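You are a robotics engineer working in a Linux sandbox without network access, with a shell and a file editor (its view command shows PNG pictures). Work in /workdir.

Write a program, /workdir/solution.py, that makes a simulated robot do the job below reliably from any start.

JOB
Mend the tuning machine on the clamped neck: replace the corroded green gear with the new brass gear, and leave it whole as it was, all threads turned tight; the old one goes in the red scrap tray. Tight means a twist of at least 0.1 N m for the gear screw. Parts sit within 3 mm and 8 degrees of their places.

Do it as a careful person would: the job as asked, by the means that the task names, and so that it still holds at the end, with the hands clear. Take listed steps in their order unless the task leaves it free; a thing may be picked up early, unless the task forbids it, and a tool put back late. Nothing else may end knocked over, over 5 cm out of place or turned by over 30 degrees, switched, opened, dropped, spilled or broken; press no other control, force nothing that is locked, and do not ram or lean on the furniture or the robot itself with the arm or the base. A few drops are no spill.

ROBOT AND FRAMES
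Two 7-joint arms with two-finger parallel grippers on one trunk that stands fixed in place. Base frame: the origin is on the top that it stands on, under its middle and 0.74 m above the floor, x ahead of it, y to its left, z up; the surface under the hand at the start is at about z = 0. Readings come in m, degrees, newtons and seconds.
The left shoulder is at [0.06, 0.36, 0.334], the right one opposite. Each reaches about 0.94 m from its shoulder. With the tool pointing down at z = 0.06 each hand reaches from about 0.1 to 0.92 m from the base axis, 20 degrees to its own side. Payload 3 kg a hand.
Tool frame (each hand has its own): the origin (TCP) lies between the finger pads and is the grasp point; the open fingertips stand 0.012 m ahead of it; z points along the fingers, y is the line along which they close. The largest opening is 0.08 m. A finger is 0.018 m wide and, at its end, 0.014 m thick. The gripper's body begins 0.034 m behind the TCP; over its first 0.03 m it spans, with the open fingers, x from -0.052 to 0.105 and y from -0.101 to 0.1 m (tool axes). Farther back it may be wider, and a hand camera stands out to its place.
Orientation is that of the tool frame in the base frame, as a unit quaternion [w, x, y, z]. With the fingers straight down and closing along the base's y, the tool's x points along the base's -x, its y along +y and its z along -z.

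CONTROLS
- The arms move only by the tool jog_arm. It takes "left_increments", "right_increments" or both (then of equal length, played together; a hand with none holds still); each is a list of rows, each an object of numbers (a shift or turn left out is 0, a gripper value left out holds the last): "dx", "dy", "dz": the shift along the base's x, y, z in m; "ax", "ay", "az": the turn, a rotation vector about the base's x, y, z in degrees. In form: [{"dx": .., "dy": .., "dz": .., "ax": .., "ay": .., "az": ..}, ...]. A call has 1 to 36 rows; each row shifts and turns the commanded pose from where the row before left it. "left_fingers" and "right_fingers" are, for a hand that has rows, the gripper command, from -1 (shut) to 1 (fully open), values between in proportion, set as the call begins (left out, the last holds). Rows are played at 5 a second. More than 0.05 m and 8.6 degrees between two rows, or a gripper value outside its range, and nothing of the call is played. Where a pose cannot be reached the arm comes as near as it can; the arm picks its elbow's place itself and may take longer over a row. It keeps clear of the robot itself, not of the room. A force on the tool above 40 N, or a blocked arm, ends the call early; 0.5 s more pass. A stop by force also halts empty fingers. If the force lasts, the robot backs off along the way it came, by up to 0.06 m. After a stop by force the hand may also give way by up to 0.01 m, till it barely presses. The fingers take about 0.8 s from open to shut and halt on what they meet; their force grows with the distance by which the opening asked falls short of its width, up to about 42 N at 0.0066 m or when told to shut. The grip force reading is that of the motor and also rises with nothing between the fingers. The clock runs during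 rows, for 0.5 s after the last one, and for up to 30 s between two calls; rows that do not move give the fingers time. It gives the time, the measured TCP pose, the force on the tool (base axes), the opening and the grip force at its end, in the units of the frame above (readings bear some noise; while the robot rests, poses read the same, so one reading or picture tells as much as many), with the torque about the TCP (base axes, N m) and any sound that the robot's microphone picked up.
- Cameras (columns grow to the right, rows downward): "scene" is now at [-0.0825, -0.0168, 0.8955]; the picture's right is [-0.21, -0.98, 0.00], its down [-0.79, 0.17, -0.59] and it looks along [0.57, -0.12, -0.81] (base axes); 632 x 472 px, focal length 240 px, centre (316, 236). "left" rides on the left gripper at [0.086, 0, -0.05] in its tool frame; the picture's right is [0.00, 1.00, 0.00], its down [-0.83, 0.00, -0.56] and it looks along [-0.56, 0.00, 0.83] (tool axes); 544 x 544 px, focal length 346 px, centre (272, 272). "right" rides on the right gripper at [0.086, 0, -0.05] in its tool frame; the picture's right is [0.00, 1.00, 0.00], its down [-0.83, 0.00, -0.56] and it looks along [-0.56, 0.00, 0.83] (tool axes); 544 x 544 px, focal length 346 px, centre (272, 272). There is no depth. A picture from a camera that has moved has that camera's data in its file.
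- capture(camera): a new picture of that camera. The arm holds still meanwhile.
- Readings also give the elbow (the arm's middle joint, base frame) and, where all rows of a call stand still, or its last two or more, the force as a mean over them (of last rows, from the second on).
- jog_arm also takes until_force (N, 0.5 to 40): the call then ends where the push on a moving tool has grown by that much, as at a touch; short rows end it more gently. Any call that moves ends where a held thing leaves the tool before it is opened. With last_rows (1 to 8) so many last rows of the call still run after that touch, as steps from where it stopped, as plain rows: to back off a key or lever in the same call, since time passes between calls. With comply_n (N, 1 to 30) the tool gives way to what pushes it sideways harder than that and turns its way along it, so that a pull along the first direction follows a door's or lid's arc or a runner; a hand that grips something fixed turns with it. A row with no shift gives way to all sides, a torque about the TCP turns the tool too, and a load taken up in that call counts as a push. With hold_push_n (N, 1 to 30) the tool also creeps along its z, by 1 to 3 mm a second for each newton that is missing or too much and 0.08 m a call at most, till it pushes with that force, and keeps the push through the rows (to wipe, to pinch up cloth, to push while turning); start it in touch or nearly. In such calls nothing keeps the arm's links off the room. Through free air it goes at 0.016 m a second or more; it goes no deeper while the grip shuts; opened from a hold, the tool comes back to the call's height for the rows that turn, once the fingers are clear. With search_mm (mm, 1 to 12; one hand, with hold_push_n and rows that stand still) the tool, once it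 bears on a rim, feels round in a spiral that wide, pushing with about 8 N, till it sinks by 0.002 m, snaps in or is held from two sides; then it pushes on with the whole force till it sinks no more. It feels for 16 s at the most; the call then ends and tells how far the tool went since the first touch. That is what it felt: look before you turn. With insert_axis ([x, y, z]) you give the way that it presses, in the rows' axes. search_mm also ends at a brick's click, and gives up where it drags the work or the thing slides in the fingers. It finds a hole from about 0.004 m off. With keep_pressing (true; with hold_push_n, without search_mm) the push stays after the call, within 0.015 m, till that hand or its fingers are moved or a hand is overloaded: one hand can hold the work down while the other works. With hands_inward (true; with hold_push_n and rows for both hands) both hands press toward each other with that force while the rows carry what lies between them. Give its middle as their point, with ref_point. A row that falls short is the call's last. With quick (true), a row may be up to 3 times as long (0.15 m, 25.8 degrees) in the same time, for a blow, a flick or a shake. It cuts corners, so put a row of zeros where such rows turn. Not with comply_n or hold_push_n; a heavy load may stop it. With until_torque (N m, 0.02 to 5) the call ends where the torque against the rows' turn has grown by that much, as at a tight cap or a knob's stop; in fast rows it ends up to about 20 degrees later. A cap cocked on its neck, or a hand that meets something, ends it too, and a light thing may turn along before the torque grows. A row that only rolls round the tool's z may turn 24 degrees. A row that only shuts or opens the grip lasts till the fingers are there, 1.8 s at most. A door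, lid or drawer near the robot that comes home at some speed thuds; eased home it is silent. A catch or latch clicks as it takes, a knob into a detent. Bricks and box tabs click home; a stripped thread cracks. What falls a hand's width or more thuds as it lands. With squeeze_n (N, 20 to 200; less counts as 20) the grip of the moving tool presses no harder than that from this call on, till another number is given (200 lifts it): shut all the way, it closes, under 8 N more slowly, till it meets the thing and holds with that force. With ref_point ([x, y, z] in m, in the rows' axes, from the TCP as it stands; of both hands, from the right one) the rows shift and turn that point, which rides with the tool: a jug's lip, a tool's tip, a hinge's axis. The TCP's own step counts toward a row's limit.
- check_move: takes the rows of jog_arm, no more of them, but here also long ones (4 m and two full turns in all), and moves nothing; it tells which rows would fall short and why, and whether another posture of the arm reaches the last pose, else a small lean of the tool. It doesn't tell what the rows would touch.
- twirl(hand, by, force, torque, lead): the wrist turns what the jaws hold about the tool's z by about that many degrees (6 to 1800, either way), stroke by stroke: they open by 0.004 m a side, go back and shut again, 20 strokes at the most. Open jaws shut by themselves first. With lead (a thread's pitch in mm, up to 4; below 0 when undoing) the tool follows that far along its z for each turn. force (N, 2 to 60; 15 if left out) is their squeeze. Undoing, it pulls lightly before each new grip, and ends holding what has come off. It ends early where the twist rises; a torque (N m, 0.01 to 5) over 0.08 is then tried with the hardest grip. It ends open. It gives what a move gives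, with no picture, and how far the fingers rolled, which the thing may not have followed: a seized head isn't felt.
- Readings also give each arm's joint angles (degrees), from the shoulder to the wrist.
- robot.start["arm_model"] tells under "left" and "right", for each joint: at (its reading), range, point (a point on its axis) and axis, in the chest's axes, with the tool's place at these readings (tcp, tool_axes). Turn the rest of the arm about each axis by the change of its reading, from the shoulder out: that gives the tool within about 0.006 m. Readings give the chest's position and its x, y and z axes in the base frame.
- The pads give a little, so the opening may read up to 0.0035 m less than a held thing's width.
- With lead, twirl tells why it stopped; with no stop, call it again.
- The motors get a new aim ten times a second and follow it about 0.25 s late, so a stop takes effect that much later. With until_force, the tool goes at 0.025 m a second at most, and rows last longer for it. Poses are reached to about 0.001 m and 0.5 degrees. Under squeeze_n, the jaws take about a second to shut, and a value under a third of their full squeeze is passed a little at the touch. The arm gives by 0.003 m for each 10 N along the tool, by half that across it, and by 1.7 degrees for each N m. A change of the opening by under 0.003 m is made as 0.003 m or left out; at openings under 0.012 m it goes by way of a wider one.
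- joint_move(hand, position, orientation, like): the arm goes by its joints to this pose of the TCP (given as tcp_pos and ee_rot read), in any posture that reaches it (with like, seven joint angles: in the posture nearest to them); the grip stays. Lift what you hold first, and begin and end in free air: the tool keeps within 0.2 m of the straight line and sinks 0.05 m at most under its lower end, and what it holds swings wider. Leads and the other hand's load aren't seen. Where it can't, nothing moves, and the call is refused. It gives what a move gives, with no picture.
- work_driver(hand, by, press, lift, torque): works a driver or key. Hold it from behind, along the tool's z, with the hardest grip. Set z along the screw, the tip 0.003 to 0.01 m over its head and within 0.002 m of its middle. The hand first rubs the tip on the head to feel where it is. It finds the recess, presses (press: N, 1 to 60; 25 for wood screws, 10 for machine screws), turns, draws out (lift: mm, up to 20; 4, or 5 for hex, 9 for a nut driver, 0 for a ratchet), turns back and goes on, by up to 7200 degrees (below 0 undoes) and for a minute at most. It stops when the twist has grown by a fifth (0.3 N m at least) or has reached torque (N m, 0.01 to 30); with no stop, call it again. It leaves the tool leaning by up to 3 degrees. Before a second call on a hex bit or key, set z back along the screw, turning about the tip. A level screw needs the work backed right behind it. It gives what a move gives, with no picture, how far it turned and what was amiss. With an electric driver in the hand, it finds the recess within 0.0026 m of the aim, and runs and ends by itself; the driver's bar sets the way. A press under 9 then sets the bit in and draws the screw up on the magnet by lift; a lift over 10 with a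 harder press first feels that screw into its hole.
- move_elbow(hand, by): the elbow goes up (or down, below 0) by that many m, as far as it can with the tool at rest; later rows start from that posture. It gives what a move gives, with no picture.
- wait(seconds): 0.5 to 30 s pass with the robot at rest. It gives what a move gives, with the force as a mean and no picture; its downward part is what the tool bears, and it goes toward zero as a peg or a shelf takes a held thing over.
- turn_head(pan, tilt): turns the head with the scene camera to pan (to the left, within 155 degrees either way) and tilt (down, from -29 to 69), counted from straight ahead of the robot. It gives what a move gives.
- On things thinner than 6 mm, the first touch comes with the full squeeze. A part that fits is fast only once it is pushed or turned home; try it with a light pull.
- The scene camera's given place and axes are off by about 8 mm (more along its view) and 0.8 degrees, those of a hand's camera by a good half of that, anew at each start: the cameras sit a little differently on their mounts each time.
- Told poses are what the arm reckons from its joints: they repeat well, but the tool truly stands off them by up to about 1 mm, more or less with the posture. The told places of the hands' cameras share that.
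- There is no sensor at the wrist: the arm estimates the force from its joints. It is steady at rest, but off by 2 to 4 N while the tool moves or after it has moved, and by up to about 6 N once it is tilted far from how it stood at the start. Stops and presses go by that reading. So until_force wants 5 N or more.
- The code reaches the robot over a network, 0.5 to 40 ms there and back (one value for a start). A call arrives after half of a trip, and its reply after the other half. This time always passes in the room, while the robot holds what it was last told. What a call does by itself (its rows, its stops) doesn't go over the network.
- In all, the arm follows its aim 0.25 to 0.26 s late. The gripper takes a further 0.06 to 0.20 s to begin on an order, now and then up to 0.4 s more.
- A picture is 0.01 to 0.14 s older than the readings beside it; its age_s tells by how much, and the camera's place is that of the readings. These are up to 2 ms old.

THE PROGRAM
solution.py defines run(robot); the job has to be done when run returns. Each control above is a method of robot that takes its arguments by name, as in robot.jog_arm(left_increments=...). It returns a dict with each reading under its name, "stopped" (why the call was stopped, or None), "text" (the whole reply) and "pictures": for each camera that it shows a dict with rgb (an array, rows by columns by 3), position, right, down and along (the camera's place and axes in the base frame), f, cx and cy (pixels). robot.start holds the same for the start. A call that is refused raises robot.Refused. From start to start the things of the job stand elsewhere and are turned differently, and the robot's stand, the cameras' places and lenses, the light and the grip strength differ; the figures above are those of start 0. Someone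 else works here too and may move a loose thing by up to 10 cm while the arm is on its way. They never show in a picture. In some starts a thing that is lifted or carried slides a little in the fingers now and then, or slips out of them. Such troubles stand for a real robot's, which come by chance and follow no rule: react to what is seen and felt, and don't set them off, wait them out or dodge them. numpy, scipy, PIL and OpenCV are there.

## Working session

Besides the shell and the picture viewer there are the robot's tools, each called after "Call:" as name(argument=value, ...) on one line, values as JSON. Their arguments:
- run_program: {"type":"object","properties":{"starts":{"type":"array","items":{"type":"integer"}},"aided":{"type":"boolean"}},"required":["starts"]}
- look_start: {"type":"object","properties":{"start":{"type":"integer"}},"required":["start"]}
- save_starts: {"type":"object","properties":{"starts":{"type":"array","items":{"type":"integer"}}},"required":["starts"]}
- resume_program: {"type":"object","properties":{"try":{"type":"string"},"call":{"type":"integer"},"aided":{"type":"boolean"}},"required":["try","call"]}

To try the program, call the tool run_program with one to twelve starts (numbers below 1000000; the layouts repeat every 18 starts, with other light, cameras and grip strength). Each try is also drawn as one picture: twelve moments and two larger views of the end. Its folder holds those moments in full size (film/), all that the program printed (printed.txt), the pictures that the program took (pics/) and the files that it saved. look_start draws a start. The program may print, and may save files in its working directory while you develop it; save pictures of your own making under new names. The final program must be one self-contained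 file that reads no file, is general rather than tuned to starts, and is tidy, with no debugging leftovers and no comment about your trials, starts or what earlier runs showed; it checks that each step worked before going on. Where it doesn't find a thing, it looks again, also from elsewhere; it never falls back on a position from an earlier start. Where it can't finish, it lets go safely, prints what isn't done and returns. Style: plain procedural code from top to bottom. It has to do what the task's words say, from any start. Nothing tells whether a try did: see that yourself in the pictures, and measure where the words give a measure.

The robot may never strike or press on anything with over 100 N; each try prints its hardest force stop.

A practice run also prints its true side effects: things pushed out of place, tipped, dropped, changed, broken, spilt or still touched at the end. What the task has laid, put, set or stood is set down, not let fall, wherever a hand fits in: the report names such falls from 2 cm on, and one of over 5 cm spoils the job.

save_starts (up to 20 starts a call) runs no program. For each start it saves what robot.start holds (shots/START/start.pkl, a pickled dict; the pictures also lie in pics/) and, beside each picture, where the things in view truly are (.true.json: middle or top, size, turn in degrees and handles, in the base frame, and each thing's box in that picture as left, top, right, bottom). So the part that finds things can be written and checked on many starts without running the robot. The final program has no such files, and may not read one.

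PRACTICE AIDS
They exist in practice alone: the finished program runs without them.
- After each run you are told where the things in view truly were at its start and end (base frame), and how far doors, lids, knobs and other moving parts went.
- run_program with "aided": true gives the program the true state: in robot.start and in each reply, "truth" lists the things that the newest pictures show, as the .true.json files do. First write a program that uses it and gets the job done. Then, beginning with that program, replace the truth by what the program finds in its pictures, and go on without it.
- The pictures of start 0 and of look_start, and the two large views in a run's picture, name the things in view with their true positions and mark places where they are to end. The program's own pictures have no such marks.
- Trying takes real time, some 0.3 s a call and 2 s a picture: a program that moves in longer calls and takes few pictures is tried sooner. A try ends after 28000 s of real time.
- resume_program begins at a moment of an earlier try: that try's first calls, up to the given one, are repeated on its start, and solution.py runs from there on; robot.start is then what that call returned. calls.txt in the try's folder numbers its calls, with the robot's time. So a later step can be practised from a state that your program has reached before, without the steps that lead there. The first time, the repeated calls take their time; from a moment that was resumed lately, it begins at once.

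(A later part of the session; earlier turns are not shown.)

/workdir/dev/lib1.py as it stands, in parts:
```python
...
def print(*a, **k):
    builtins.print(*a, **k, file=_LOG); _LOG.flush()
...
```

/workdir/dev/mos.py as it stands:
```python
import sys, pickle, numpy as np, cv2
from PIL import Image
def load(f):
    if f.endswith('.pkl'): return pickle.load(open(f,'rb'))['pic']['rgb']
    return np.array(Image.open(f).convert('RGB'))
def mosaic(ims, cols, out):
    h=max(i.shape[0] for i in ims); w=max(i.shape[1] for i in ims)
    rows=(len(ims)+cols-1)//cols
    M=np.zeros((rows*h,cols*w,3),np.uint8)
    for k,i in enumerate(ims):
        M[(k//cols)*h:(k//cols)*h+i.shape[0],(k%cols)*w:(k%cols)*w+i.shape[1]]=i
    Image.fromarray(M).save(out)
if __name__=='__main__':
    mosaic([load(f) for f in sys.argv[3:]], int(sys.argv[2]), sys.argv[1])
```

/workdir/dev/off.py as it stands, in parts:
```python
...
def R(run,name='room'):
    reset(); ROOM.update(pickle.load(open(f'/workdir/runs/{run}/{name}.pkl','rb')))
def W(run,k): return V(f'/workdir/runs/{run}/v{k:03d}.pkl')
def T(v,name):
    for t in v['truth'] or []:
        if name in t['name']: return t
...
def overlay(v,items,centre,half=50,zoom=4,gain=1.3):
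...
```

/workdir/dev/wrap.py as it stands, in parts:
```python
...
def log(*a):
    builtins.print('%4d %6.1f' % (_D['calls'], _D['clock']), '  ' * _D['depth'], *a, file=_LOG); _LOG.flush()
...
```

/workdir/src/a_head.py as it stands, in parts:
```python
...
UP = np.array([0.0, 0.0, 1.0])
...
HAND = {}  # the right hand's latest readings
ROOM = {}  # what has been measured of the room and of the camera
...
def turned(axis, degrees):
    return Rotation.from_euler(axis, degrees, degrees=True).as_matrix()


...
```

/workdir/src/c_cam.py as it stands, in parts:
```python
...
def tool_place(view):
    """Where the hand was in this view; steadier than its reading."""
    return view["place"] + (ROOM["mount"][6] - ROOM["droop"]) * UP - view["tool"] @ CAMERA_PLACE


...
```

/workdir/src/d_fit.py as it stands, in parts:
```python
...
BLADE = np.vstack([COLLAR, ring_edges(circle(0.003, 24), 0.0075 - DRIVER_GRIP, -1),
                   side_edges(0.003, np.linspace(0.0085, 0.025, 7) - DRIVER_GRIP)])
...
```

```bash
cd /workdir; cat src/h_carry.py; cat dev/wrap.py dev/full.py dev/off.py dev/s4.py dev/S dev/L dev/build.sh
```

```text
# ------------------------------------------------------------------------------ picking and placing
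# A plan is the hand's pose at the part, the place from which it comes in, and the jaws' opening.

def plan_hand(robot, name, bottom, yaws, tilts):
    """A plan for jaws round a part that rests on the place bottom, with the first of the tilts that fits; or None."""
    radius, thick = SIZES[name]
    floor = bottom[2] + 0.001
    for tilt in tilts:
        height = thick / 6 + FINGERTIP * np.cos(np.radians(tilt)) + FINGER_HALF_WIDTH * abs(np.sin(np.radians(tilt)))
        options = []
        for yaw in yaws:
            for gap in (2 * radius + 0.009, 2 * radius + 0.004):
                pose = (bottom + height * UP, yaw, tilt)
                room = clearance(pose, gap, floor)
                if room >= 0:
                    options.append((min(room, 0.008) + 0.1 * gap - 1e-5 * abs(yaw - 70), pose, gap))
        for _, pose, gap in sorted(options, key=lambda option: -option[0])[:6]:
            hover = way_in(pose, gap, floor)
            if hover is not None and in_reach(robot, pose):
                return pose, hover, gap
    return None


def yaws_from(yaw, period):
    return np.arange(YAW_RANGE[0] + (yaw - YAW_RANGE[0]) % period, YAW_RANGE[1], period)


def plan_grasp(robot, name, pose, square=False):
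    """A plan to grip a part by its rim; with square, upright and along the sides of a gear's hole."""
    ROOM["obstacles"].pop(name, None)
    bottom = pose[0] - SIZES[name][1] / 2 * UP
    bottom[2] = max(bottom[2], 0)
    if square:
        return plan_hand(robot, name, bottom, yaws_from(heading(pose[1]), 90), (0,))
    if lean(pose[1]) > 10:  # only its level diameter offers upright faces
        level = np.degrees(np.arctan2(pose[1][1, 2], pose[1][0, 2]))
        yaws = np.concatenate([yaws_from(level + aside, 180) for aside in (0, -15, 15)])
        return plan_hand(robot, name, bottom, yaws, TILTS) or plan_hand(robot, name, bottom, yaws_from(0, 10), TILTS)
    return plan_hand(robot, name, bottom, yaws_from(ROOM["heading"], 10), TILTS)


def holding(name):
    return 2 * SIZES[name][0] - 0.006 < HAND["gap"] < 2 * SIZES[name][0] + 0.002


def take_hold(robot, name, part, plan):
    """Come in, make sure that the part still lies there, and shut the jaws on it."""
    (place, yaw, tilt), hover, gap = plan
    grip(robot, gap)
    if not travel(robot, (hover, yaw, tilt)):
        return False
    view = take_view(robot)
    seen, score = fit_part(name, [view], part, (0.003, 0.003, 0), (0, 0, 0 if name == "washer" else 6))
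    if score < STILL_THERE:
        return False
    middle = HAND["place"] + seen[0] - tool_place(view)
    goal = middle + place - part[0]
    slide(robot, goal + hover - place - HAND["place"])
    if not ease(robot, goal - HAND["place"]):
        slide(robot, 0.001 * UP)
    if np.linalg.norm(HAND["place"] - goal) < 0.0035:
        HAND["load"] = (middle - HAND["place"]) @ HAND["axes"] * [1, 0, 1]
        grip(robot, 0)
        if holding(name):
            return True
        grip(robot, gap)
    slide(robot, hover - place)
    return False


def still_holding(name):
    """Whether the part is in the jaws; if it has left them, it is to be sought under the hand."""
    if not holding(name):
        ROOM["places"][name], HAND["part"] = at_height(HAND["place"], 0.03), None
    return holding(name)


def pick_up(robot, name, part, plan):
    """True if the part is lifted. Without a plan it is only brought within the hand's reach."""
    if plan is None:
        rake_out(robot, name, part[0])
        return False
    if not take_hold(robot, name, part, plan):
        return False
    HAND.update(part=name, square_yaw=HAND["yaw"] + ROOM["heading"] - heading(part[1]))
    slide(robot, plan[1] - plan[0][0], 0.004, until_force=12)
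    return still_holding(name)


def let_go(robot, name, gap, way):
    keep_part(name, (HAND["place"] + HAND["axes"] @ HAND["load"], np.eye(3)))
    grip(robot, gap)
    HAND["part"] = None
    slide(robot, way, 0.012)


def set_down(robot, name, choices, yaws):
    """Set the held part down by touch, on the first choice of place and tilt where the hand fits in."""
    plans = filter(None, (plan_hand(robot, name, bottom, yaws, (tilt,)) for bottom, tilt in choices))
    for (place, yaw, tilt), hover, gap in islice(plans, 4):
        if travel(robot, (hover, yaw, tilt)) and move(robot, (place + 0.008 * UP, yaw, tilt), 0.004, until_force=TOUCH):
            slide(robot, -0.014 * UP, 0.0008, until_force=TOUCH)
        if not still_holding(name):
            return False
        if np.linalg.norm(HAND["place"] - place) < 0.01:
            let_go(robot, name, gap, hover - HAND["place"])
            return True
        slide(robot, hover - HAND["place"] + 0.01 * UP, 0.004)
    raise Unfinished(f"there is no room to set the {name} down")


def centre_over(robot, seen, point):
    """Shift the hand sideways till this point of its frame is over the place that the function seen finds in a view."""
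    for _ in range(3):
        view = take_view(robot)
        miss = at_height(seen(view) - tool_place(view) - view["tool"] @ point, 0)
        if np.linalg.norm(miss) < 0.0004:
            break
        slide(robot, miss, 0.003, until_force=10)


def square_up_gear(robot):
    """See how the gear lies in the jaws, and turn the hand so that it is level and square to the post."""
    view = take_view(robot)
    expected = (tool_place(view) + view["tool"] @ HAND["load"], view["tool"] @ np.diag([-1.0, 1, -1]))
    (place, axes), score = fit_part("new gear", [view], expected, (0.001, 0.001, 0.0005), (1, 3, 12))
    slid, slid_score = fit_part("new gear", [view], expected, (0.006, 0.001, 0.005), (1, 14, 12))
    if slid_score > score + 0.1:
        (place, axes), score = slid, slid_score
    HAND["load"] = (place - tool_place(view)) @ view["tool"]
    slant = np.degrees(np.arcsin(axes[2, 0]))
    yaw = HAND["yaw"] + wrapped(ROOM["heading"] - heading(axes), 90)
    return score > STILL_THERE and move(robot, (HAND["place"], yaw, HAND["tilt"] + slant * (abs(slant) > 3)))


def put_on_post(robot, name, seat):
    """Lower the held part over the post till its underside rests at the height seat; True if it was left there."""
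    radius, thick = SIZES[name]
    over = ROOM["origin"] + (seat + FINGERTIP + 0.02) * UP
    if travel(robot, (over, ROOM["heading"] + 90, 0)) and holding(name) and (name == "washer" or square_up_gear(robot)):
        centre_over(robot, post_seen, HAND["load"])
        resting = seat + thick / 2 - (HAND["axes"] @ HAND["load"])[2]
        ease(robot, (resting - 0.004 - HAND["place"][2]) * UP, 0.017)
        if name != "washer" and holding(name) and HAND["place"][2] > resting + 0.003:
            jog(robot, [row()] * 3, hold_push_n=9, search_mm=2)
        if holding(name) and HAND["place"][2] < resting + (0.007 if name == "washer" else 0.004):
            if name != "washer":
                jog(robot, [row(turn=GEAR_LEAD * UP)])
            let_go(robot, name, 2 * radius + 0.004, 0.03 * UP)
            return True
        slide(robot, (over[2] - HAND["place"][2]) * UP, 0.004)
    if still_holding(name):
        lay_aside(robot, name)
    return False


def lay_aside(robot, name):
    """Set the held part down on the open table; a gear with its hole square to the post."""
    yaws = yaws_from(0, 15) if name == "washer" else yaws_from(HAND["square_yaw"], 90)
    return set_down(robot, name, product(free_spots(ROOM["table view"]), [HAND["tilt"]]), yaws)


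def lay_in_tray(robot, name):
    """Deep in the tray and level if possible; where the keys cramp the hand, tilted or from just above the floor."""
    spots = level_grid(ROOM["tray"][0] + TRAY_FLOOR * UP, 0.036, 0.006).reshape(-1, 3)
    spots = sorted(spots[depth_in_tray(spots) > GEAR_RADIUS + 0.006], key=lambda spot: -depth_in_tray(spot))
    choices = [(spot + height * UP, HAND["tilt"] + tilt)
               for tilt, height, spot in product((0, -12, 15, 25, 35), (0, 0.005, 0.01), spots)]
    return set_down(robot, name, choices, yaws_from(ROOM["heading"], 15))

# ---- development wrapper
import pickle, builtins, time, traceback
np.set_printoptions(precision=4, suppress=True, linewidth=200)
_LOG = open('log.txt', 'w'); _D = {'n': 0, 'depth': 0, 'truth': {}, 'clock': 0, 'calls': 0}
def log(*a):
    builtins.print('%4d %6.1f' % (_D['calls'], _D['clock']), '  ' * _D['depth'], *a, file=_LOG); _LOG.flush()
def mm(p):
    p = np.asarray(p, float)
    return '(' + ' '.join('%.1f' % x for x in (p - ROOM.get('origin', 0)) * 1e3) + ')'
def fmt(x):
    if isinstance(x, np.ndarray):
        if x.shape == (3,): return mm(x)
        if x.shape == (3, 3): return 'h%.1f l%.1f' % (heading(x), lean(x))
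        return 'arr%s' % (x.shape,)
    if isinstance(x, (tuple, list)): return '[' + ', '.join(fmt(y) for y in x[:6]) + ']'
    if isinstance(x, dict): return 'v%s' % x.get('n', '?')
    if isinstance(x, (float, np.floating)): return '%.4g' % x
    if isinstance(x, (str, bool, int, type(None), np.bool_, np.integer)): return str(x)
    return ''
class Spy:
    def __init__(self, robot): self._r = robot; self.start = robot.start; self.Refused = robot.Refused
    def __getattr__(self, name):
        f = getattr(self._r, name)
        def call(**k):
            if name == 'joint_move':
                pickle.dump((self.start['arm_model'], self.start['chest position'], HAND['posture'], k, HAND.get('load', NONE), HAND['axes'], ROOM), open('jm%d.pkl' % _D['calls'], 'wb')); log('JM', HAND['posture']['like'], k['like'])
            try: r = f(**k)
            except self.Refused as e: log('REFUSED', name, str(e)[:200]); raise
            _D['calls'] += 1
            if name == 'joint_move': log('JM done', r['right_joint angles'], r['right_elbow'], r['right_finger_gap'])
            _D['clock'] = r.get('clock', _D['clock']); _D['last'] = r
            for t in r.get('truth') or []: _D['truth'][t['name']] = t
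            if k.get('right_fingers') == -1 and 0.007 < r['right_finger_gap'] < 0.012 and 'grip' not in _D: _D['grip'] = 1; log('GRIP', r['right_grasp_force'])
            if 'right_elbow' in r:
                _D['elbow'] = r['right_elbow']
                if r['right_elbow'][1] < _D.get('emin', -0.39) - 0.015: _D['emin'] = r['right_elbow'][1]; log('ELBOW', r['right_elbow'], r['right_joint angles'], fmt(hand_pose()))
            if r.get('stopped'): log('STOP', r['stopped'][:150], mm(np.array(r['right_tcp_pos']) + ROOM['offset']), r['right_force'], r['right_finger_gap'])
            if name == 'capture':
                _D['n'] += 1
                pickle.dump(dict(pic=r['pictures'][k['camera']], pose=(HAND['place'] - ROOM['offset'], HAND['axes']), gap=HAND['gap'], truth=r.get('truth')), open('v%03d.pkl' % _D['n'], 'wb'))
            return r
        return call
def trace(name, enter=False):
    f = globals().get(name)
    if f is None: return
    def g(*a, **k):
        args = ' '.join(fmt(x) for x in a)
        if enter: log('>', name, args)
        _D['depth'] += 1
        try: r = f(*a, **k)
        finally: _D['depth'] -= 1
        log('<' if enter else '=', name, '' if enter else args, '->', fmt(r))
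        return r
    globals()[name] = g
_make_view = make_view
def make_view(p):
    v = _make_view(p); v['n'] = _D['n']; return v
def save_room(name='room'): pickle.dump(ROOM, open(name + '.pkl', 'wb'))
def tell(*names):
    for n, t in _D['truth'].items():
        if any(x in n for x in names): log('   TRUE', n, mm(t['centre']), t['yaw'], t['tilt'])
for _n in ('survey look_things_over undo_screw take_off_screw scrap_old_gear fit_new_gear put_back_screw tighten_screw locate pick_up set_down put_on_post square_up_gear turn_screw find_tray').split(): trace(_n, True)
for _n in ('calibrate stands_on_post part_in_views plan_grasp take_hold on_post post_seen feel_head fit_part screw_in_washer resting_pose').split(): trace(_n)
def after(name, *names):
    f = globals()[name]
    def g(*a, **k):
        r = f(*a, **k); tell(*names); save_room(); return r
    globals()[name] = g
def _locate(robot, name, f=locate):
    r = f(robot, name)
    tell(*{'washer': ('washer', 'gear screw'), 'old gear': ('corroded',), 'new gear': ('brass',)}[name]); save_room(); return r
locate = _locate
after('turn_screw', 'gear screw'); after('square_up_gear', 'brass')
def _move(robot, pose, *a, f=move, **k):
    r = f(robot, pose, *a, **k)
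    if not r and not HAND['stopped']: log('SHORT', fmt(pose), fmt(hand_pose()))
    return r
move = _move
for _n in 'find_driver plan_driver take_driver drive_screw put_back_driver'.split(): trace(_n, True)
N = 'green cross screwdriver'
def true_driver(tag):
    t = _D['truth'].get(N); c = np.array(t['centre'])
    log('   TRUE', tag, 'centre in hand', np.round((c - HAND['place'] + ROOM['offset']) * 1e3, 1), 'room', mm(c), 'yaw', t['yaw'], 'tilt', t['tilt'], t['foot_top_z'], 'gap', HAND['gap'], 'screw', _D['truth']['gear screw']['yaw'])
def lower_tip(robot, *a, f=lower_tip):
    true_driver('load ' + str(np.round(HAND['axes'] @ HAND['load'] * 1e3, 1))); return f(robot, *a)
def fit_shape(shape, *a, f=fit_shape, **k):
    r = f(shape, *a, **k)
    if (shape is HOLE and r[1] < 0.8) or (shape is BLADE and not k and r[1] < 0.6) or (shape is HANDLE and not k and r[1] < 0.55): log('fit', fmt(r))
    return r
def jog(robot, rows, f=jog, **k):
    r = f(robot, rows, **k)
    if 'ref_point' in k: _D.setdefault('tw', []).append((HAND['yaw'], HAND['twist'], _D['last']['right_force'][2], HAND['place'][2], _D['truth']['gear screw']['yaw']))
    elif _D.get('tw'):
        a = np.array(_D.pop('tw')); n = len(a) // 6 * 6; b = a[len(a) - n:].reshape(-1, 6, 5).mean(1); pickle.dump(a, open('tw%d.pkl' % _D['calls'], 'wb'))
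        log('to yaw %d' % a[-1, 0], 'tw ', np.round(b[:, 1] * 100).astype(int), 'sd %.3f' % (np.diff(a[:, 1]).std() / 1.41), 'Fz', np.round(b[[0, -1], 2]).astype(int), 'z', np.round(b[[0, -1], 3] * 1e3, 1))
    return r
trace('run_screw_home', True); trace('rake_out', True); trace('plan_rake')
def note(reply, f=note):
    _D['static'] = reply['right_wrist_torque'][2] if not _D.get('tw') else _D.get('static'); return f(reply)
def tighten_screw(robot, f=tighten_screw):
    try: f(robot)
    finally:
        true_driver('end'); tell('brass', 'washer', 'gear screw')
def run(robot, f=run):
    f(Spy(robot)); log('END')
import sys,glob,pickle,json,time,os
sys.path.insert(0,'/workdir/dev')
from mos import load, mosaic
import numpy as np
np.set_printoptions(precision=4, suppress=True, linewidth=170)
for _f in sorted(glob.glob('/workdir/src/*.py')): exec(compile(open(_f).read(),_f,'exec'))
def reset(): ROOM.clear(); ROOM.update(mount=np.zeros(7),white=np.ones(3,np.float32),offset=np.zeros(3),obstacles={},places={},droop=0.0009)
reset()
def V(f):
    d=pickle.load(open(f,'rb')); HAND.update(gap=d.get('gap') or 0.08,place=np.array(d['pose'][0])+ROOM['offset']); v=make_view(d['pic']); v['truth']=d.get('truth'); return v
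def R(run,name='room'):
    reset(); ROOM.update(pickle.load(open(f'/workdir/runs/{run}/{name}.pkl','rb')))
def W(run,k): return V(f'/workdir/runs/{run}/v{k:03d}.pkl')
def T(v,name):
    for t in v['truth'] or []:
        if name in t['name']: return t
STARTS=(0,3,6,8,9,11,12,13,15,16,2,10)
def overlay(v,items,centre,half=50,zoom=4,gain=1.3):
    q=np.round(project(v,centre)).astype(int); pad=np.pad(np.clip(v['rgb']*gain,0,255).astype(np.uint8),((300,300),(300,300),(0,0)))
    q=np.clip(q,-200,700)
    im=cv2.resize(pad[300+q[1]-half:300+q[1]+half,300+q[0]-half:300+q[0]+half],None,fx=zoom,fy=zoom,interpolation=cv2.INTER_CUBIC)
    for (shape,pose),col in zip(items,[(255,0,0),(0,255,255),(255,0,255),(0,0,255)]):
        P=pose[0]+shape[:,:3]@pose[1].T; s=camera(v)[0]-P; a=(s*(shape[:,6:9]@pose[1].T)).sum(1)>0; b=(s*(shape[:,9:12]@pose[1].T)).sum(1)>0
        for p in project(v,P[np.where(shape[:,12]>0,a!=b,a|b)]): cv2.circle(im,tuple(np.round((p-q+half+0.5)*zoom-0.5).astype(int).tolist()),1,col,-1)
    return im
for _n in ('survey look_things_over undo_screw take_off_screw scrap_old_gear fit_new_gear put_back_screw tighten_screw locate pick_up set_down put_on_post square_up_gear turn_screw find_tray').split(): trace(_n, True)
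for _n in ('calibrate stands_on_post part_in_views plan_grasp take_hold on_post post_seen feel_head fit_part screw_in_washer resting_pose').split(): trace(_n)
def after(name, *names):
    f = globals()[name]
    def g(*a, **k):
        r = f(*a, **k); tell(*names); save_room(); return r
    globals()[name] = g
def _locate(robot, name, f=locate):
    r = f(robot, name)
    tell(*{'washer': ('washer', 'gear screw'), 'old gear': ('corroded',), 'new gear': ('brass',)}[name]); save_room(); return r
locate = _locate
after('turn_screw', 'gear screw'); after('square_up_gear', 'brass')
def _move(robot, pose, *a, f=move, **k):
    r = f(robot, pose, *a, **k)
    if not r and not HAND['stopped']: log('SHORT', fmt(pose), fmt(hand_pose()))
    return r
move = _move
for _n in 'find_driver plan_driver take_driver drive_screw put_back_driver'.split(): trace(_n, True)
N = 'green cross screwdriver'
def true_driver(tag):
    t = _D['truth'].get(N); c = np.array(t['centre'])
    log('   TRUE', tag, 'centre in hand', np.round((c - HAND['place'] + ROOM['offset']) * 1e3, 1), 'room', mm(c), 'yaw', t['yaw'], 'tilt', t['tilt'], t['foot_top_z'], 'gap', HAND['gap'], 'screw', _D['truth']['gear screw']['yaw'])
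def lower_tip(robot, *a, f=lower_tip):
    true_driver('load ' + str(np.round(HAND['axes'] @ HAND['load'] * 1e3, 1))); return f(robot, *a)
def fit_shape(shape, *a, f=fit_shape, **k):
    r = f(shape, *a, **k)
    if (shape is HOLE and r[1] < 0.8) or (shape is BLADE and not k and r[1] < 0.6) or (shape is HANDLE and not k and r[1] < 0.55): log('fit', fmt(r))
    return r
def jog(robot, rows, f=jog, **k):
    r = f(robot, rows, **k)
    if 'ref_point' in k: _D.setdefault('tw', []).append((HAND['yaw'], HAND['twist'], _D['last']['right_force'][2], HAND['place'][2], _D['truth']['gear screw']['yaw']))
    elif _D.get('tw'):
        a = np.array(_D.pop('tw')); n = len(a) // 6 * 6; b = a[len(a) - n:].reshape(-1, 6, 5).mean(1); pickle.dump(a, open('tw%d.pkl' % _D['calls'], 'wb'))
        log('to yaw %d' % a[-1, 0], 'tw ', np.round(b[:, 1] * 100).astype(int), 'sd %.3f' % (np.diff(a[:, 1]).std() / 1.41), 'Fz', np.round(b[[0, -1], 2]).astype(int), 'z', np.round(b[[0, -1], 3] * 1e3, 1))
    return r
trace('run_screw_home', True); trace('rake_out', True); trace('plan_rake')
def note(reply, f=note):
    _D['static'] = reply['right_wrist_torque'][2] if not _D.get('tw') else _D.get('static'); return f(reply)
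def tighten_screw(robot, f=tighten_screw):
    try: f(robot)
    finally:
        true_driver('end'); tell('brass', 'washer', 'gear screw')

def jog(robot, rows, f=jog, **k):
    r = f(robot, rows, **k)
    if len(rows) > 3 and 'ref_point' not in k: log('  J', fmt(hand_pose()), HAND['posture']['like'], _D['elbow'])
    return r
def run(robot):
    robot = Spy(robot)
    ROOM.update(pickle.load(open('/workdir/runs/048_start76/room.pkl', 'rb'))); HAND['part'] = None
    note(robot.start); log(HAND['posture']['like'])
    tighten_screw(robot); withdraw(robot)
#!/bin/bash
# S runno : one line per start + unusual events
for d in $(ls -d /workdir/runs/$1_start* | sort -t t -k3 -n); do f=$d/log.txt
echo "== ${d##*start} $(grep -m1 GRIP $f | cut -c12- | tr -d ' ') ts$(grep -c '> turn_screw' $f) drv$(grep -c '> drive_screw' $f) $(tail -4 $f | grep TRUE | sed 's/.*TRUE [a-z ]*//' | tr '\n' ';')"
grep -E "ELBOW|blocked|REFUSED|SHORT|held thing left|passed its limit|(pick_up|take_driver|put_on_post|set_down|turn_screw|square_up_gear)  -> False|> rake_out" $f | sed 's/stopped in //; s/; the commanded pose is now the measured one//; s/(right hand): //; s/   */ /g' | cut -c1-140
done
#!/bin/bash
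# L run [extra grep -v pattern]
grep -v -E "fit_part|resting_pose|on_post |post_seen|part_in_views|take_hold|> locate|find_tray|> pick_up${2:+|$2}" /workdir/runs/$1/log.txt | sed 's/(right hand): //; s/the force on the tool changed by as much as was asked.*as far along as/TOUCH/; s/stopped in //; s/; the commanded pose is now the measured one//; s/   */  /g' | cut -c1-170
#!/bin/bash
# build.sh            -> final program ; build.sh dev/x.py -> sources + wrapper + x
cd /workdir
if [ -z "$1" ]; then cat src/*.py > solution.py; else cat src/*.py dev/wrap.py "$@" > solution.py; fi
python -c "import ast;ast.parse(open('/workdir/solution.py').read())" && wc -l solution.py
```

```bash
cd /workdir; dev/L 053_start114 | awk '$1>=405' | head -80; echo; dev/L 053_start110 | awk '$1>=300' | head -90
```

```text
 405  536.5  = feel_head  -> 0.0779
 416  547.4  < locate  -> [[(0.1 -0.2 72.0), h0.0 l0.0], [v78, v79, v80]]
 416  547.4  TRUE thick gear washer (-1.4 0.4 72.0) -158.0 0
 416  547.4  TRUE gear screw (-1.4 0.4 71.0) 107.0 0
 416  547.4  < run_screw_home  -> None
 416  547.4  > tighten_screw 
 416  547.4  > find_driver 
 426  559.1  < find_driver  -> [(-335.1 -91.0 133.0), h14.6 l0.0]
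 426  559.1  > plan_driver  [(-335.1 -91.0 133.0), h14.6 l0.0]
 432  559.1  < plan_driver  -> [(-335.1 -91.0 133.0), -15.42, 30]
 432  559.1  > take_driver  [(-335.1 -91.0 133.0), -15.42, 30]
 438  575.8  < take_driver  -> False
 438  575.8  > find_driver 
 448  585.2  < find_driver  -> [(-336.8 -90.8 133.0), h-21.2 l0.0]
 448  585.2  > plan_driver  [(-336.8 -90.8 133.0), h-21.2 l0.0]
 454  585.2  < plan_driver  -> [(-336.8 -90.8 133.0), 8.784, 30]
 454  585.2  > take_driver  [(-336.8 -90.8 133.0), 8.784, 30]
 461  601.6  fit [[(-336.0 -91.0 217.8), h8.4 l3.8], 0.5219]
 461  601.6  < take_driver  -> True
 461  601.6  > drive_screw 
 475  615.9  TRUE load [  6.8  -3.6 -152.6] centre in hand [ -0.7  0.5 -52.1] room (-0.4 3.4 192.0) yaw -46.0 tilt 1 [0.114, 0.27] gap 0.0262 screw 107.0
 476  617.1  to yaw 141 tw  [-28 -17] sd 0.113 Fz [-2 -3] z [243.6 243.4]
 516  652.9  to yaw 76 tw  [-12 -13  -7  -7  4] sd 0.098 Fz [-2 -2] z [218.2 218.4]
 516  652.9  < drive_screw  -> 0.2083
 516  652.9  > put_back_driver 
 517  654.2  JM [1.5, 11.5, 20.2, 117.7, -32.8, 70.0, -46.0] [-13.0, -43.1, 20.0, 167.1, 8.6, 85.1, -13.4]
 518  654.2  JM done [-12.6, -42.7, 19.8, 166.9, 8.4, 85.0, -12.9] [-0.0869, -0.299, 0.6191] 0.0251
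 522  658.9  fit [[(-336.8 -92.1 219.9), h8.5 l3.6], 0.5286]
 522  658.9  TRUE load [  -8.3  -0.6 -152.3] centre in hand [ -0.2  -0.5 -52. ] room (-337.4 -91.6 192.0) yaw -170.0 tilt 2 [0.114, 0.27] gap 0.0251 screw 107.0
 530  671.8  STOP row 7 TOUCH t (-326.7 -89.4 174.0) [1.9, -0.3, 1.2] 0.0251
 532  677.3  < put_back_driver  -> None
 532  677.3  > find_driver 
 542  686.9  fit [[(-409.6 -95.6 133.0), h2.1 l0.0], 0.1398]
 551  697.8  fit [[(-392.9 -93.5 133.0), h-18.9 l0.0], 0.09074]
 554  702.8  < find_driver  -> None
 554  702.8  TRUE end centre in hand [-310.2 -141.  -266.3] room (-367.4 -91.6 104.0) yaw -141.0 tilt 41 [0.033, 0.174] gap 0.0801 screw 107.0
 554  702.8  TRUE new brass gear (-1.4 0.4 66.0) -178.0 0
 554  702.8  TRUE thick gear washer (-1.4 0.4 72.0) -158.0 0
 554  702.8  TRUE gear screw (-1.4 0.4 71.0) 107.0 0
 556  704.5  END

 309  414.3  < locate  -> [[(-0.8 0.0 66.0), h2.3 l0.0], [v61, v62, v63]]
 309  414.3  TRUE new brass gear (-0.7 0.3 66.0) -177.0 0
 309  414.3  < fit_new_gear  -> None
 309  414.3  > put_back_screw 
 319  424.4  < locate  -> [[(-153.8 61.2 2.0), h0.0 l0.0], [v64, v65, v66]]
 319  424.4  TRUE thick gear washer (-153.7 61.3 2.0) 136.0 0
 319  424.4  TRUE gear screw (-152.7 61.3 7.0) 81.0 0
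 320  424.4  = plan_grasp  washer [(-153.8 61.2 2.0), h0.0 l0.0] -> [[(-153.8 61.2 12.7), 19.44, 0], (-153.8 61.2 47.7), 0.027]
 328  442.8  < pick_up  -> True
 341  458.2  STOP row 24 TOUCH  (-0.4 1.0 83.4) [0.2, 1.4, 0.8] 0.0162
 353  470.7  < locate  -> [[(-0.2 -0.8 72.0), h0.0 l0.0], [v71, v72, v73]]
 353  470.7  TRUE thick gear washer (-0.7 -0.7 72.0) -163.0 0
 353  470.7  TRUE gear screw (-0.7 0.3 75.0) 154.0 0
 353  470.7  < put_back_screw  -> None
 353  470.7  > run_screw_home 
 353  470.7  > turn_screw  0.004 7 True
 386  516.5  STOP row 9 the held thing left the tool (-0.8 0.4 90.0) [1.3, -0.1, -0.5] 0.0
 389  519.5  < turn_screw  -> False
 389  519.5  TRUE gear screw (-0.7 0.3 73.0) -21.0 0
 402  532.0  STOP row 21 TOUCH  (-0.3 0.8 90.4) [0.4, 0.9, -0.3] 0.0
 404  533.7  = feel_head  -> 0.0784
 415  544.3  < locate  -> [[(-0.8 -0.8 72.0), h0.0 l0.0], [v81, v82, v83]]
 415  544.3  TRUE thick gear washer (-0.7 -0.7 72.0) -163.0 0
 415  544.3  TRUE gear screw (-0.7 0.3 73.0) -21.0 0
 415  544.3  < run_screw_home  -> None
 415  544.3  > tighten_screw 
 415  544.3  > find_driver 
 417  548.8  JM [87.9, 37.3, -80.3, 98.3, 38.0, 77.5, 0.6] [52.900000000000006, 37.3, -45.3, 98.3, 38.0, 77.5, 0.6]
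 418  548.8  JM done [72.1, 19.0, -54.2, 99.7, 16.5, 69.8, 13.8] [0.169, -0.239, 0.6169] 0.08
 419  551.0  JM [72.1, 19.0, -54.2, 99.7, 16.7, 69.8, 13.8] [37.099999999999994, 19.0, -19.200000000000003, 99.7, 16.7, 69.8, 13.8]
 420  551.0  JM done [46.4, 13.1, -24.4, 100.0, 6.1, 68.4, 20.7] [0.1841, -0.2792, 0.625] 0.08
 421  553.2  JM [46.5, 13.1, -24.5, 99.9, 6.1, 68.5, 20.7] [11.5, 13.1, 10.5, 99.9, 6.1, 68.5, 20.7]
 422  553.2  JM done [15.4, 12.1, 9.7, 100.1, -1.9, 68.1, 25.9] [0.1969, -0.3081, 0.626] 0.08
 431  563.5  < find_driver  -> [(-334.8 -91.9 133.0), h-33.1 l0.0]
 431  563.5  > plan_driver  [(-334.8 -91.9 133.0), h-33.1 l0.0]
 435  563.5  < plan_driver  -> [(-334.8 -91.9 133.0), -3.077, 10]
 435  563.5  > take_driver  [(-334.8 -91.9 133.0), -3.077, 10]
 442  579.9  < take_driver  -> True
 442  579.9  > drive_screw 
 456  594.7  TRUE load [  -1.4  -0.3 -130.2] centre in hand [ -0.7  -1.  -53.2] room (1.3 -0.7 191.0) yaw -39.0 tilt 1 [0.113, 0.268] gap 0.0248 screw -21.0
 457  595.8  to yaw 141 tw  [18 10] sd 0.050 Fz [-2 -2] z [242.4 243. ]
 467  605.5  STOP row 19 TOUCH  (0.7 0.3 207.3) [0.7, 0.7, 0.5] 0.0248
 560  674.0  to yaw -40 tw  [14 14 17 14 15 20 12 12 16 12 12 14  8 15 14] sd 0.075 Fz [5 3] z [206.9 205.6]
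 560  674.0  < drive_screw  -> 0.01083
 560  674.0  > put_back_driver 
 561  676.1  JM [32.8, 21.0, -11.8, 102.7, 13.8, 63.1, 47.7] [17.4, -37.8, 15.2, 165.1, 16.7, 61.4, 22.7]
 562  676.1  JM done [17.7, -38.1, 15.2, 165.4, 16.7, 61.1, 23.0] [-0.0731, -0.38, 0.6321] 0.0248
 566  681.0  TRUE load [  1.3  0.9 -130.3] centre in hand [ -0.9  0.2 -52.5] room (-335.7 -90.7 192.0) yaw 177.0 tilt 0 [0.114, 0.269] gap 0.0248 screw -125.0
 578  699.4  STOP row 21 TOUCH  (-336.3 -90.8 133.2) [1.4, -0.3, 0.1] 0.0248
 580  706.6  < put_back_driver  -> None
 580  706.6  > find_driver 
 590  715.9  < find_driver  -> [(-335.3 -90.3 133.0), h-36.1 l0.0]
 590  715.9  > plan_driver  [(-335.3 -90.3 133.0), h-36.1 l0.0]
 594  715.9  < plan_driver  -> [(-335.3 -90.3 133.0), -6.116, 10]
 594  715.9  > take_driver  [(-335.3 -90.3 133.0), -6.116, 10]
 601  732.4  < take_driver  -> True
 601  732.4  > drive_screw 
 615  747.1  TRUE load [  -0.6  0.7 -131.7] centre in hand [ -0.2  -0.5 -53.1] room (0.3 -0.7 192.0) yaw -39.0 tilt 0 [0.114, 0.27] gap 0.0248 screw -125.0
 616  748.2  to yaw 140 tw  [20 20] sd 0.080 Fz [-2 -2] z [243.5 243.7]
 626  758.4  STOP row 22 TOUCH  (-0.3 -0.1 205.2) [0.7, -0.6, 0.1] 0.0248
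 719  827.4  to yaw -40 tw  [16 22 21 19 15 20 16 15 12 14 13 21 17 10 15] sd 0.082 Fz [4 4] z [205.3 204.6]
 719  827.4  < drive_screw  -> -0.075
 719  827.4  > put_back_driver 
 720  829.5  JM [30.3, 21.3, -9.2, 102.1, 13.2, 63.4, 48.7] [17.4, -37.6, 15.3, 165.1, 17.5, 61.4, 25.3]
 721  829.5  JM done [17.5, -37.6, 15.4, 165.2, 17.4, 61.3, 25.4] [-0.0711, -0.3779, 0.6329] 0.0248
 725  834.5  TRUE load [  1.5  -0.6 -131.7] centre in hand [ -1.7  -0.6 -52. ] room (-335.7 -89.7 192.0) yaw 174.0 tilt 0 [0.114, 0.269] gap 0.0248 screw 58.0
 735  858.3  < put_back_driver  -> None
 735  858.3  > find_driver 
 745  867.6  < find_driver  -> [(-338.0 -89.6 133.0), h22.3 l0.0]
 745  867.6  > plan_driver  [(-338.0 -89.6 133.0), h22.3 l0.0]
 749  867.6  < plan_driver  -> [(-338.0 -89.6 133.0), -7.663, 10]
 749  867.6  > take_driver  [(-338.0 -89.6 133.0), -7.663, 10]
 756  884.2  < take_driver  -> True
 756  884.2  > drive_screw 
 758  887.6  STOP row 10 the held thing left the tool (-199.9 -52.5 243.0) [-0.2, 0.7, -1.8] 0.0
 758  887.6  < drive_screw  -> 0
 758  887.6  > put_back_driver 
 759  888.3  JM [20.2, -10.1, 10.4, 142.3, -4.3, 56.4, -30.1] [17.6, -38.4, 15.6, 165.6, 18.0, 61.3, 26.6]
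 760  888.3  JM done [17.4, -38.3, 15.8, 165.5, 17.9, 61.3, 26.5] [-0.0742, -0.3792, 0.631] 0.0
 764  893.8  < put_back_driver  -> None
 764  893.8  > find_driver 
 774  904.7  < find_driver  -> None
 774  904.7  > turn_screw  0 8 True
 835 1054.9  < turn_screw  -> True
 835 1054.9  TRUE gear screw (-0.7 0.3 71.0) 101.0 0
 835 1054.9  TRUE end centre in hand [-236.9 -114.1 -100.8] room (-236.7 -113.7 13.0) yaw 135.0 tilt 90 [-0.006, 0.031] gap 0.016 screw 101.0
 835 1054.9  TRUE new brass gear (-0.7 0.3 66.0) 178.0 0
 835 1054.9  TRUE thick gear washer (-0.7 -0.7 72.0) -177.0 0
 835 1054.9  TRUE gear screw (-0.7 0.3 71.0) 101.0 0
 837 1058.5  END
```

```bash
cd /workdir; grep -E "feel_head|TOUCH|STOP|post_seen|turn_screw|ELBOW" runs/053_start110/log.txt | sed 's/(right hand): //; s/the force on the tool changed by as much as was asked.*as far along as/TOUCH/; s/stopped in //; s/; the commanded pose is now the measured one//; s/   */  /g' | cut -c1-150 | head -60; sed -n '353,404p' runs/053_start110/calls.txt | cut -c1-170
```

```text
  74  83.2  = post_seen v22 -> (-0.0 0.4 -0.3)
  77  85.0  = post_seen v23 -> (0.1 0.4 -0.4)
  78  89.0  STOP row 17 TOUCH  (0.4 0.3 91.1) [0.2, -0.9, 1.8] 0.0
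  80  90.7  = feel_head  -> 0.07912
  80  90.7  > turn_screw  0 7 False
  86  95.0  = post_seen v24 -> (0.0 0.2 -0.2)
  89  98.5  = post_seen v25 -> (-0.1 -0.0 -0.3)
  92  100.3  = post_seen v26 -> (-0.1 0.0 -0.3)
 129  163.2  < turn_screw  -> True
 134  166.7  = post_seen v27 -> (0.2 0.4 -0.4)
 137  168.5  = post_seen v28 -> (0.1 0.1 -0.6)
 140  170.3  = post_seen v29 -> (0.2 0.3 -0.2)
 142  174.1  STOP row 13 TOUCH  (0.0 0.8 94.0) [0.7, 1.4, 1.6] 0.0
 144  175.8  = feel_head  -> 0.082
 169  210.8  STOP row 15 TOUCH  (-150.1 62.0 12.3) [1.7, 0.4, 2.4] 0.0166
 237  309.9  = post_seen v46 -> (0.0 0.0 0.0)
 237  309.9  = post_seen v47 -> (0.0 0.0 0.0)
 237  309.9  = post_seen v48 -> (0.0 0.0 0.0)
 249  334.8  STOP row 3 the held thing left the tool (-217.9 -16.0 98.5) [-0.2, -0.3, -2.2] 0.0
 268  357.6  = post_seen v53 -> (0.0 0.0 0.0)
 268  357.6  = post_seen v54 -> (0.0 0.0 0.0)
 268  357.6  = post_seen v55 -> (-0.1 1.7 0.0)
 287  390.0  = post_seen v58 -> (-0.4 0.4 -1.3)
 290  391.8  = post_seen v59 -> (-0.5 0.2 -1.3)
 293  393.5  = post_seen v60 -> (-0.5 0.2 -1.4)
 295  397.6  STOP row 14 TOUCH  (-0.5 0.7 82.8) [-0.3, -1.1, -0.2] 0.0262
 296  400.6  STOP row 3 it sank and bears again, or is held from two sides (-0.4 -0.8 75.4) [0.0, 1.7, 0.6] 0.0262
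 309  414.3  = post_seen v61 -> (-0.5 -0.3 -0.2)
 309  414.3  = post_seen v62 -> (-0.0 -0.2 -0.7)
 309  414.3  = post_seen v63 -> (-0.5 0.1 -1.2)
 319  424.4  = post_seen v64 -> (0.0 0.0 0.0)
 319  424.4  = post_seen v65 -> (0.0 0.0 0.0)
 319  424.4  = post_seen v66 -> (0.0 0.0 0.0)
 333  448.4  = post_seen v68 -> (-0.5 0.2 -0.9)
 336  450.2  = post_seen v69 -> (-0.5 0.3 -1.0)
 339  452.0  = post_seen v70 -> (-0.5 0.2 -0.9)
 341  458.2  STOP row 24 TOUCH  (-0.4 1.0 83.4) [0.2, 1.4, 0.8] 0.0162
 353  470.7  = post_seen v71 -> (-0.6 -0.1 -0.2)
 353  470.7  = post_seen v72 -> (0.0 -0.2 -0.7)
 353  470.7  = post_seen v73 -> (-0.5 0.3 -1.5)
 353  470.7  > turn_screw  0.004 7 True
 358  478.1  = post_seen v74 -> (-0.5 0.2 -1.4)
 361  479.9  = post_seen v75 -> (-0.4 0.7 -1.6)
 364  483.1  = post_seen v76 -> (-0.5 0.2 -1.7)
 367  484.9  = post_seen v77 -> (-0.5 0.4 -1.6)
 386  516.5  STOP row 9 the held thing left the tool (-0.8 0.4 90.0) [1.3, -0.1, -0.5] 0.0
 389  519.5  < turn_screw  -> False
 394  523.0  = post_seen v78 -> (-0.4 0.7 -1.9)
 397  524.8  = post_seen v79 -> (-0.4 0.7 -1.9)
 400  526.6  = post_seen v80 -> (-0.4 0.4 -1.8)
 402  532.0  STOP row 21 TOUCH  (-0.3 0.8 90.4) [0.4, 0.9, -0.3] 0.0
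 404  533.7  = feel_head  -> 0.0784
 459  596.8  = post_seen v88 -> (-0.4 0.2 0.1)
 462  598.5  = post_seen v89 -> (-0.2 -0.2 -0.0)
 465  600.3  = post_seen v90 -> (-0.1 -0.0 0.1)
 467  605.5  STOP row 19 TOUCH  (0.7 0.3 207.3) [0.7, 0.7, 0.5] 0.0248
 578  699.4  STOP row 21 TOUCH  (-336.3 -90.8 133.2) [1.4, -0.3, 0.1] 0.0248
 618  749.2  = post_seen v99 -> (-0.2 -0.1 0.2)
 621  751.0  = post_seen v100 -> (-0.3 -0.0 0.1)
 624  752.7  = post_seen v101 -> (-0.2 -0.0 0.1)
353 470.7 s capture
354 473.9 s jog_arm
355 476.4 s jog_arm
356 477.1 s jog_arm
357 478.1 s wait
358 478.1 s capture
359 478.9 s jog_arm
360 479.9 s wait
361 479.9 s capture
362 482.1 s jog_arm
363 483.1 s wait
364 483.1 s capture
365 483.9 s jog_arm
366 484.9 s wait
367 484.9 s capture
368 486.6 s jog_arm
369 487.7 s jog_arm
370 488.4 s jog_arm
371 491.1 s jog_arm
372 492.8 s jog_arm
373 495.5 s jog_arm
374 496.6 s jog_arm
375 497.3 s jog_arm
376 500.0 s jog_arm
377 501.1 s jog_arm
378 504.0 s jog_arm
379 505.1 s jog_arm
380 505.8 s jog_arm
381 508.6 s jog_arm
382 509.7 s jog_arm
383 512.5 s jog_arm
384 513.6 s jog_arm
385 514.3 s jog_arm
386 516.5 s jog_arm
387 517.9 s jog_arm
388 518.8 s jog_arm
389 519.5 s jog_arm
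390 520.6 s jog_arm
391 521.3 s jog_arm
392 522.0 s jog_arm
393 523.0 s wait
394 523.0 s capture
395 523.8 s jog_arm
396 524.8 s wait
397 524.8 s capture
398 525.6 s jog_arm
399 526.6 s wait
400 526.6 s capture
401 527.3 s jog_arm
402 532.0 s jog_arm
403 533.0 s wait
404 533.7 s jog_arm
```

```bash
cd /workdir; grep -n capture runs/053_start114/calls.txt | awk -F: '{n++; if ($1>415) print n, $0}' | cut -c1-100; ls runs/053_start114/*.pkl | tail -30 | xargs -n1 basename | tr '\n' ' '
```

```text
80 416:416 547.4 s capture
81 420:420 554.0 s capture
82 423:423 557.0 s capture
83 426:426 559.2 s capture
84 442:442 580.1 s capture
85 445:445 583.1 s capture
86 448:448 585.2 s capture
87 461:461 601.6 s capture
88 478:478 618.1 s capture
89 481:481 620.3 s capture
90 522:522 658.9 s capture
91 525:525 661.7 s capture
92 528:528 664.1 s capture
93 536:536 681.5 s capture
94 539:539 684.7 s capture
95 542:542 686.9 s capture
96 545:545 691.7 s capture
97 548:548 695.6 s capture
98 551:551 697.8 s capture
99 554:554 702.8 s capture
v070.pkl v071.pkl v072.pkl v073.pkl v074.pkl v075.pkl v076.pkl v077.pkl v078.pkl v079.pkl v080.pkl v081.pkl v082.pkl v083.pkl v084.pkl v085.pkl v086.pkl v087.pkl v088.pkl v089.pkl v090.pkl v091.pkl v092.pkl v093.pkl v094.pkl v095.pkl v096.pkl v097.pkl v098.pkl v099.pkl 
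```

```bash
cd /workdir; cat > dev/zs.py <<'E'
import glob,re,numpy as np
rows=[]
for f in sorted(glob.glob('/workdir/runs/0[45]*_start*/log.txt')):
    zs=[];out=[];phase=''
    for l in open(f):
        if '> run_screw_home' in l: phase='home'
        if '> undo_screw' in l: phase='undo'
        m=re.search(r'post_seen v\d+ -> \((\S+) (\S+) (\S+)\)',l)
        if m: zs.append(float(m[3]))
        m=re.search(r'feel_head +-> (\S+)',l)
        if m: out.append((phase,zs[-1],float(m[1])*1e3))
    h=[o for o in out if o[0]=='home']
    if out and h and out[0][0]=='undo' and len(out)>2:
        rows.append((h[-1][1]-out[0][1],h[-1][2]-78, out[1][1]-out[0][1], out[1][2]-82,out[0][1],out[0][2]-78))
        if abs(rows[-1][0])>0.6 or abs(rows[-1][1])>0.5: print(f.split('/')[-2],np.round(rows[-1],2))
r=np.array(rows);print(len(r));print(r.mean(0).round(2),r.std(0).round(2));print(np.corrcoef(r[:,0],r[:,1])[0,1],np.polyfit(r[:,0],r[:,1],1),(r[:,1]-r[:,0]).std(),(r[:,3]-r[:,2]).std())
E
python dev/zs.py
```

```text
Traceback (most recent call last):
  File "/workdir/dev/zs.py", line 11, in <module>
    if m: out.append((phase,zs[-1],float(m[1])*1e3))
                            ~~^^^^
IndexError: list index out of range
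```

```bash
cd /workdir; export OMP_NUM_THREADS=1 OPENBLAS_NUM_THREADS=1; cat > dev/_a.py <<'E'
exec(open('/workdir/dev/off.py').read())
run='053_start114'; R(run)
ims=[]
for k in (82,83,85,86):
    v=W(run,k); t=T(v,'screwdriver'); print(t['centre'],t['yaw'])
    pose=(ROOM['origin']+[-0.3351,-0.091,0.133],turned('z',14.6))
    ims.append(overlay(v,[],pose[0],half=80,zoom=2.5))
for k in (87,90):
    v=W(run,k); HAND['yaw']=8.8
    hanging = tool_place(v), turned("z", 8.8)
    ims.append(overlay(v,[(BLADE,hanging)],hanging[0]-0.1*UP,half=80,zoom=2.5))
ims+= [cv2.resize(np.clip(W(run,k)['rgb'],0,255).astype(np.uint8),(400,400)) for k in (87,88)]
cv2.imwrite('/workdir/pics/d114.png',np.vstack([np.hstack(ims[:4]),np.hstack(ims[4:])])[...,::-1])
E
python dev/_a.py
```

```text
[0.244, -0.346, 0.082] -180.0
[0.244, -0.346, 0.082] -180.0
[0.243, -0.346, 0.082] -180.0
[0.243, -0.346, 0.082] -180.0
```

View /workdir/pics/d114.png

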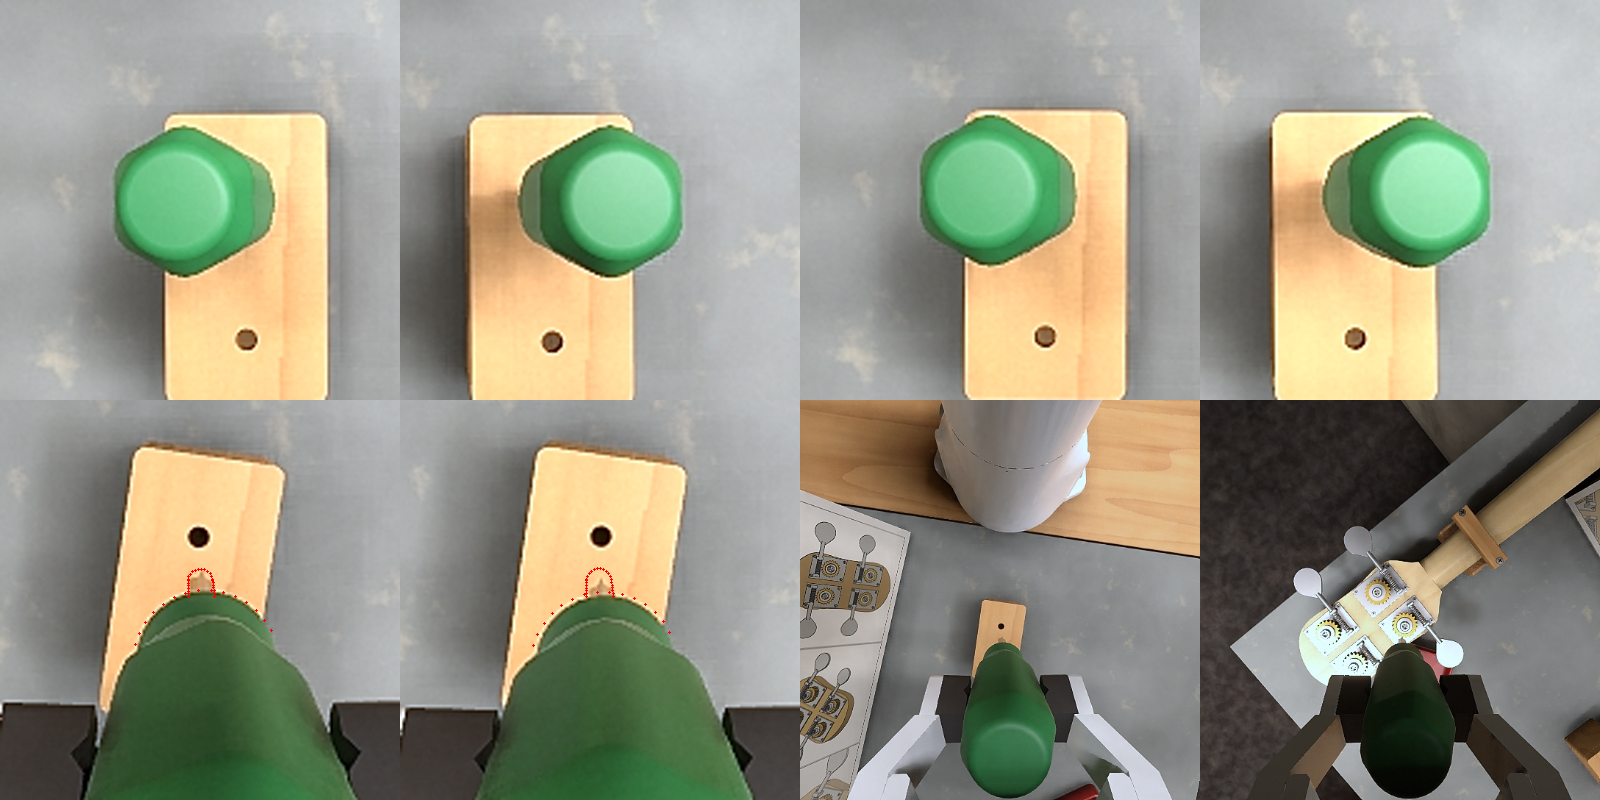

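```bash
cd /workdir; sed -i 's/if m: out.append/if m and zs: out.append/' dev/zs.py; python dev/zs.py
```

```text
048_start76 [ 0.8   0.5  -0.3   0.1  -0.3   0.56]
053_start110 [-1.4   0.4   0.2   0.   -0.4   1.12]
36
[-0.02 -0.07 -0.   -0.06 -0.28  0.95] [0.32 0.19 0.22 0.14 0.14 0.3 ]
-0.021300247721685213 [-0.01283324 -0.0669162 ] 0.3745264499716867 0.24775224083649913
```

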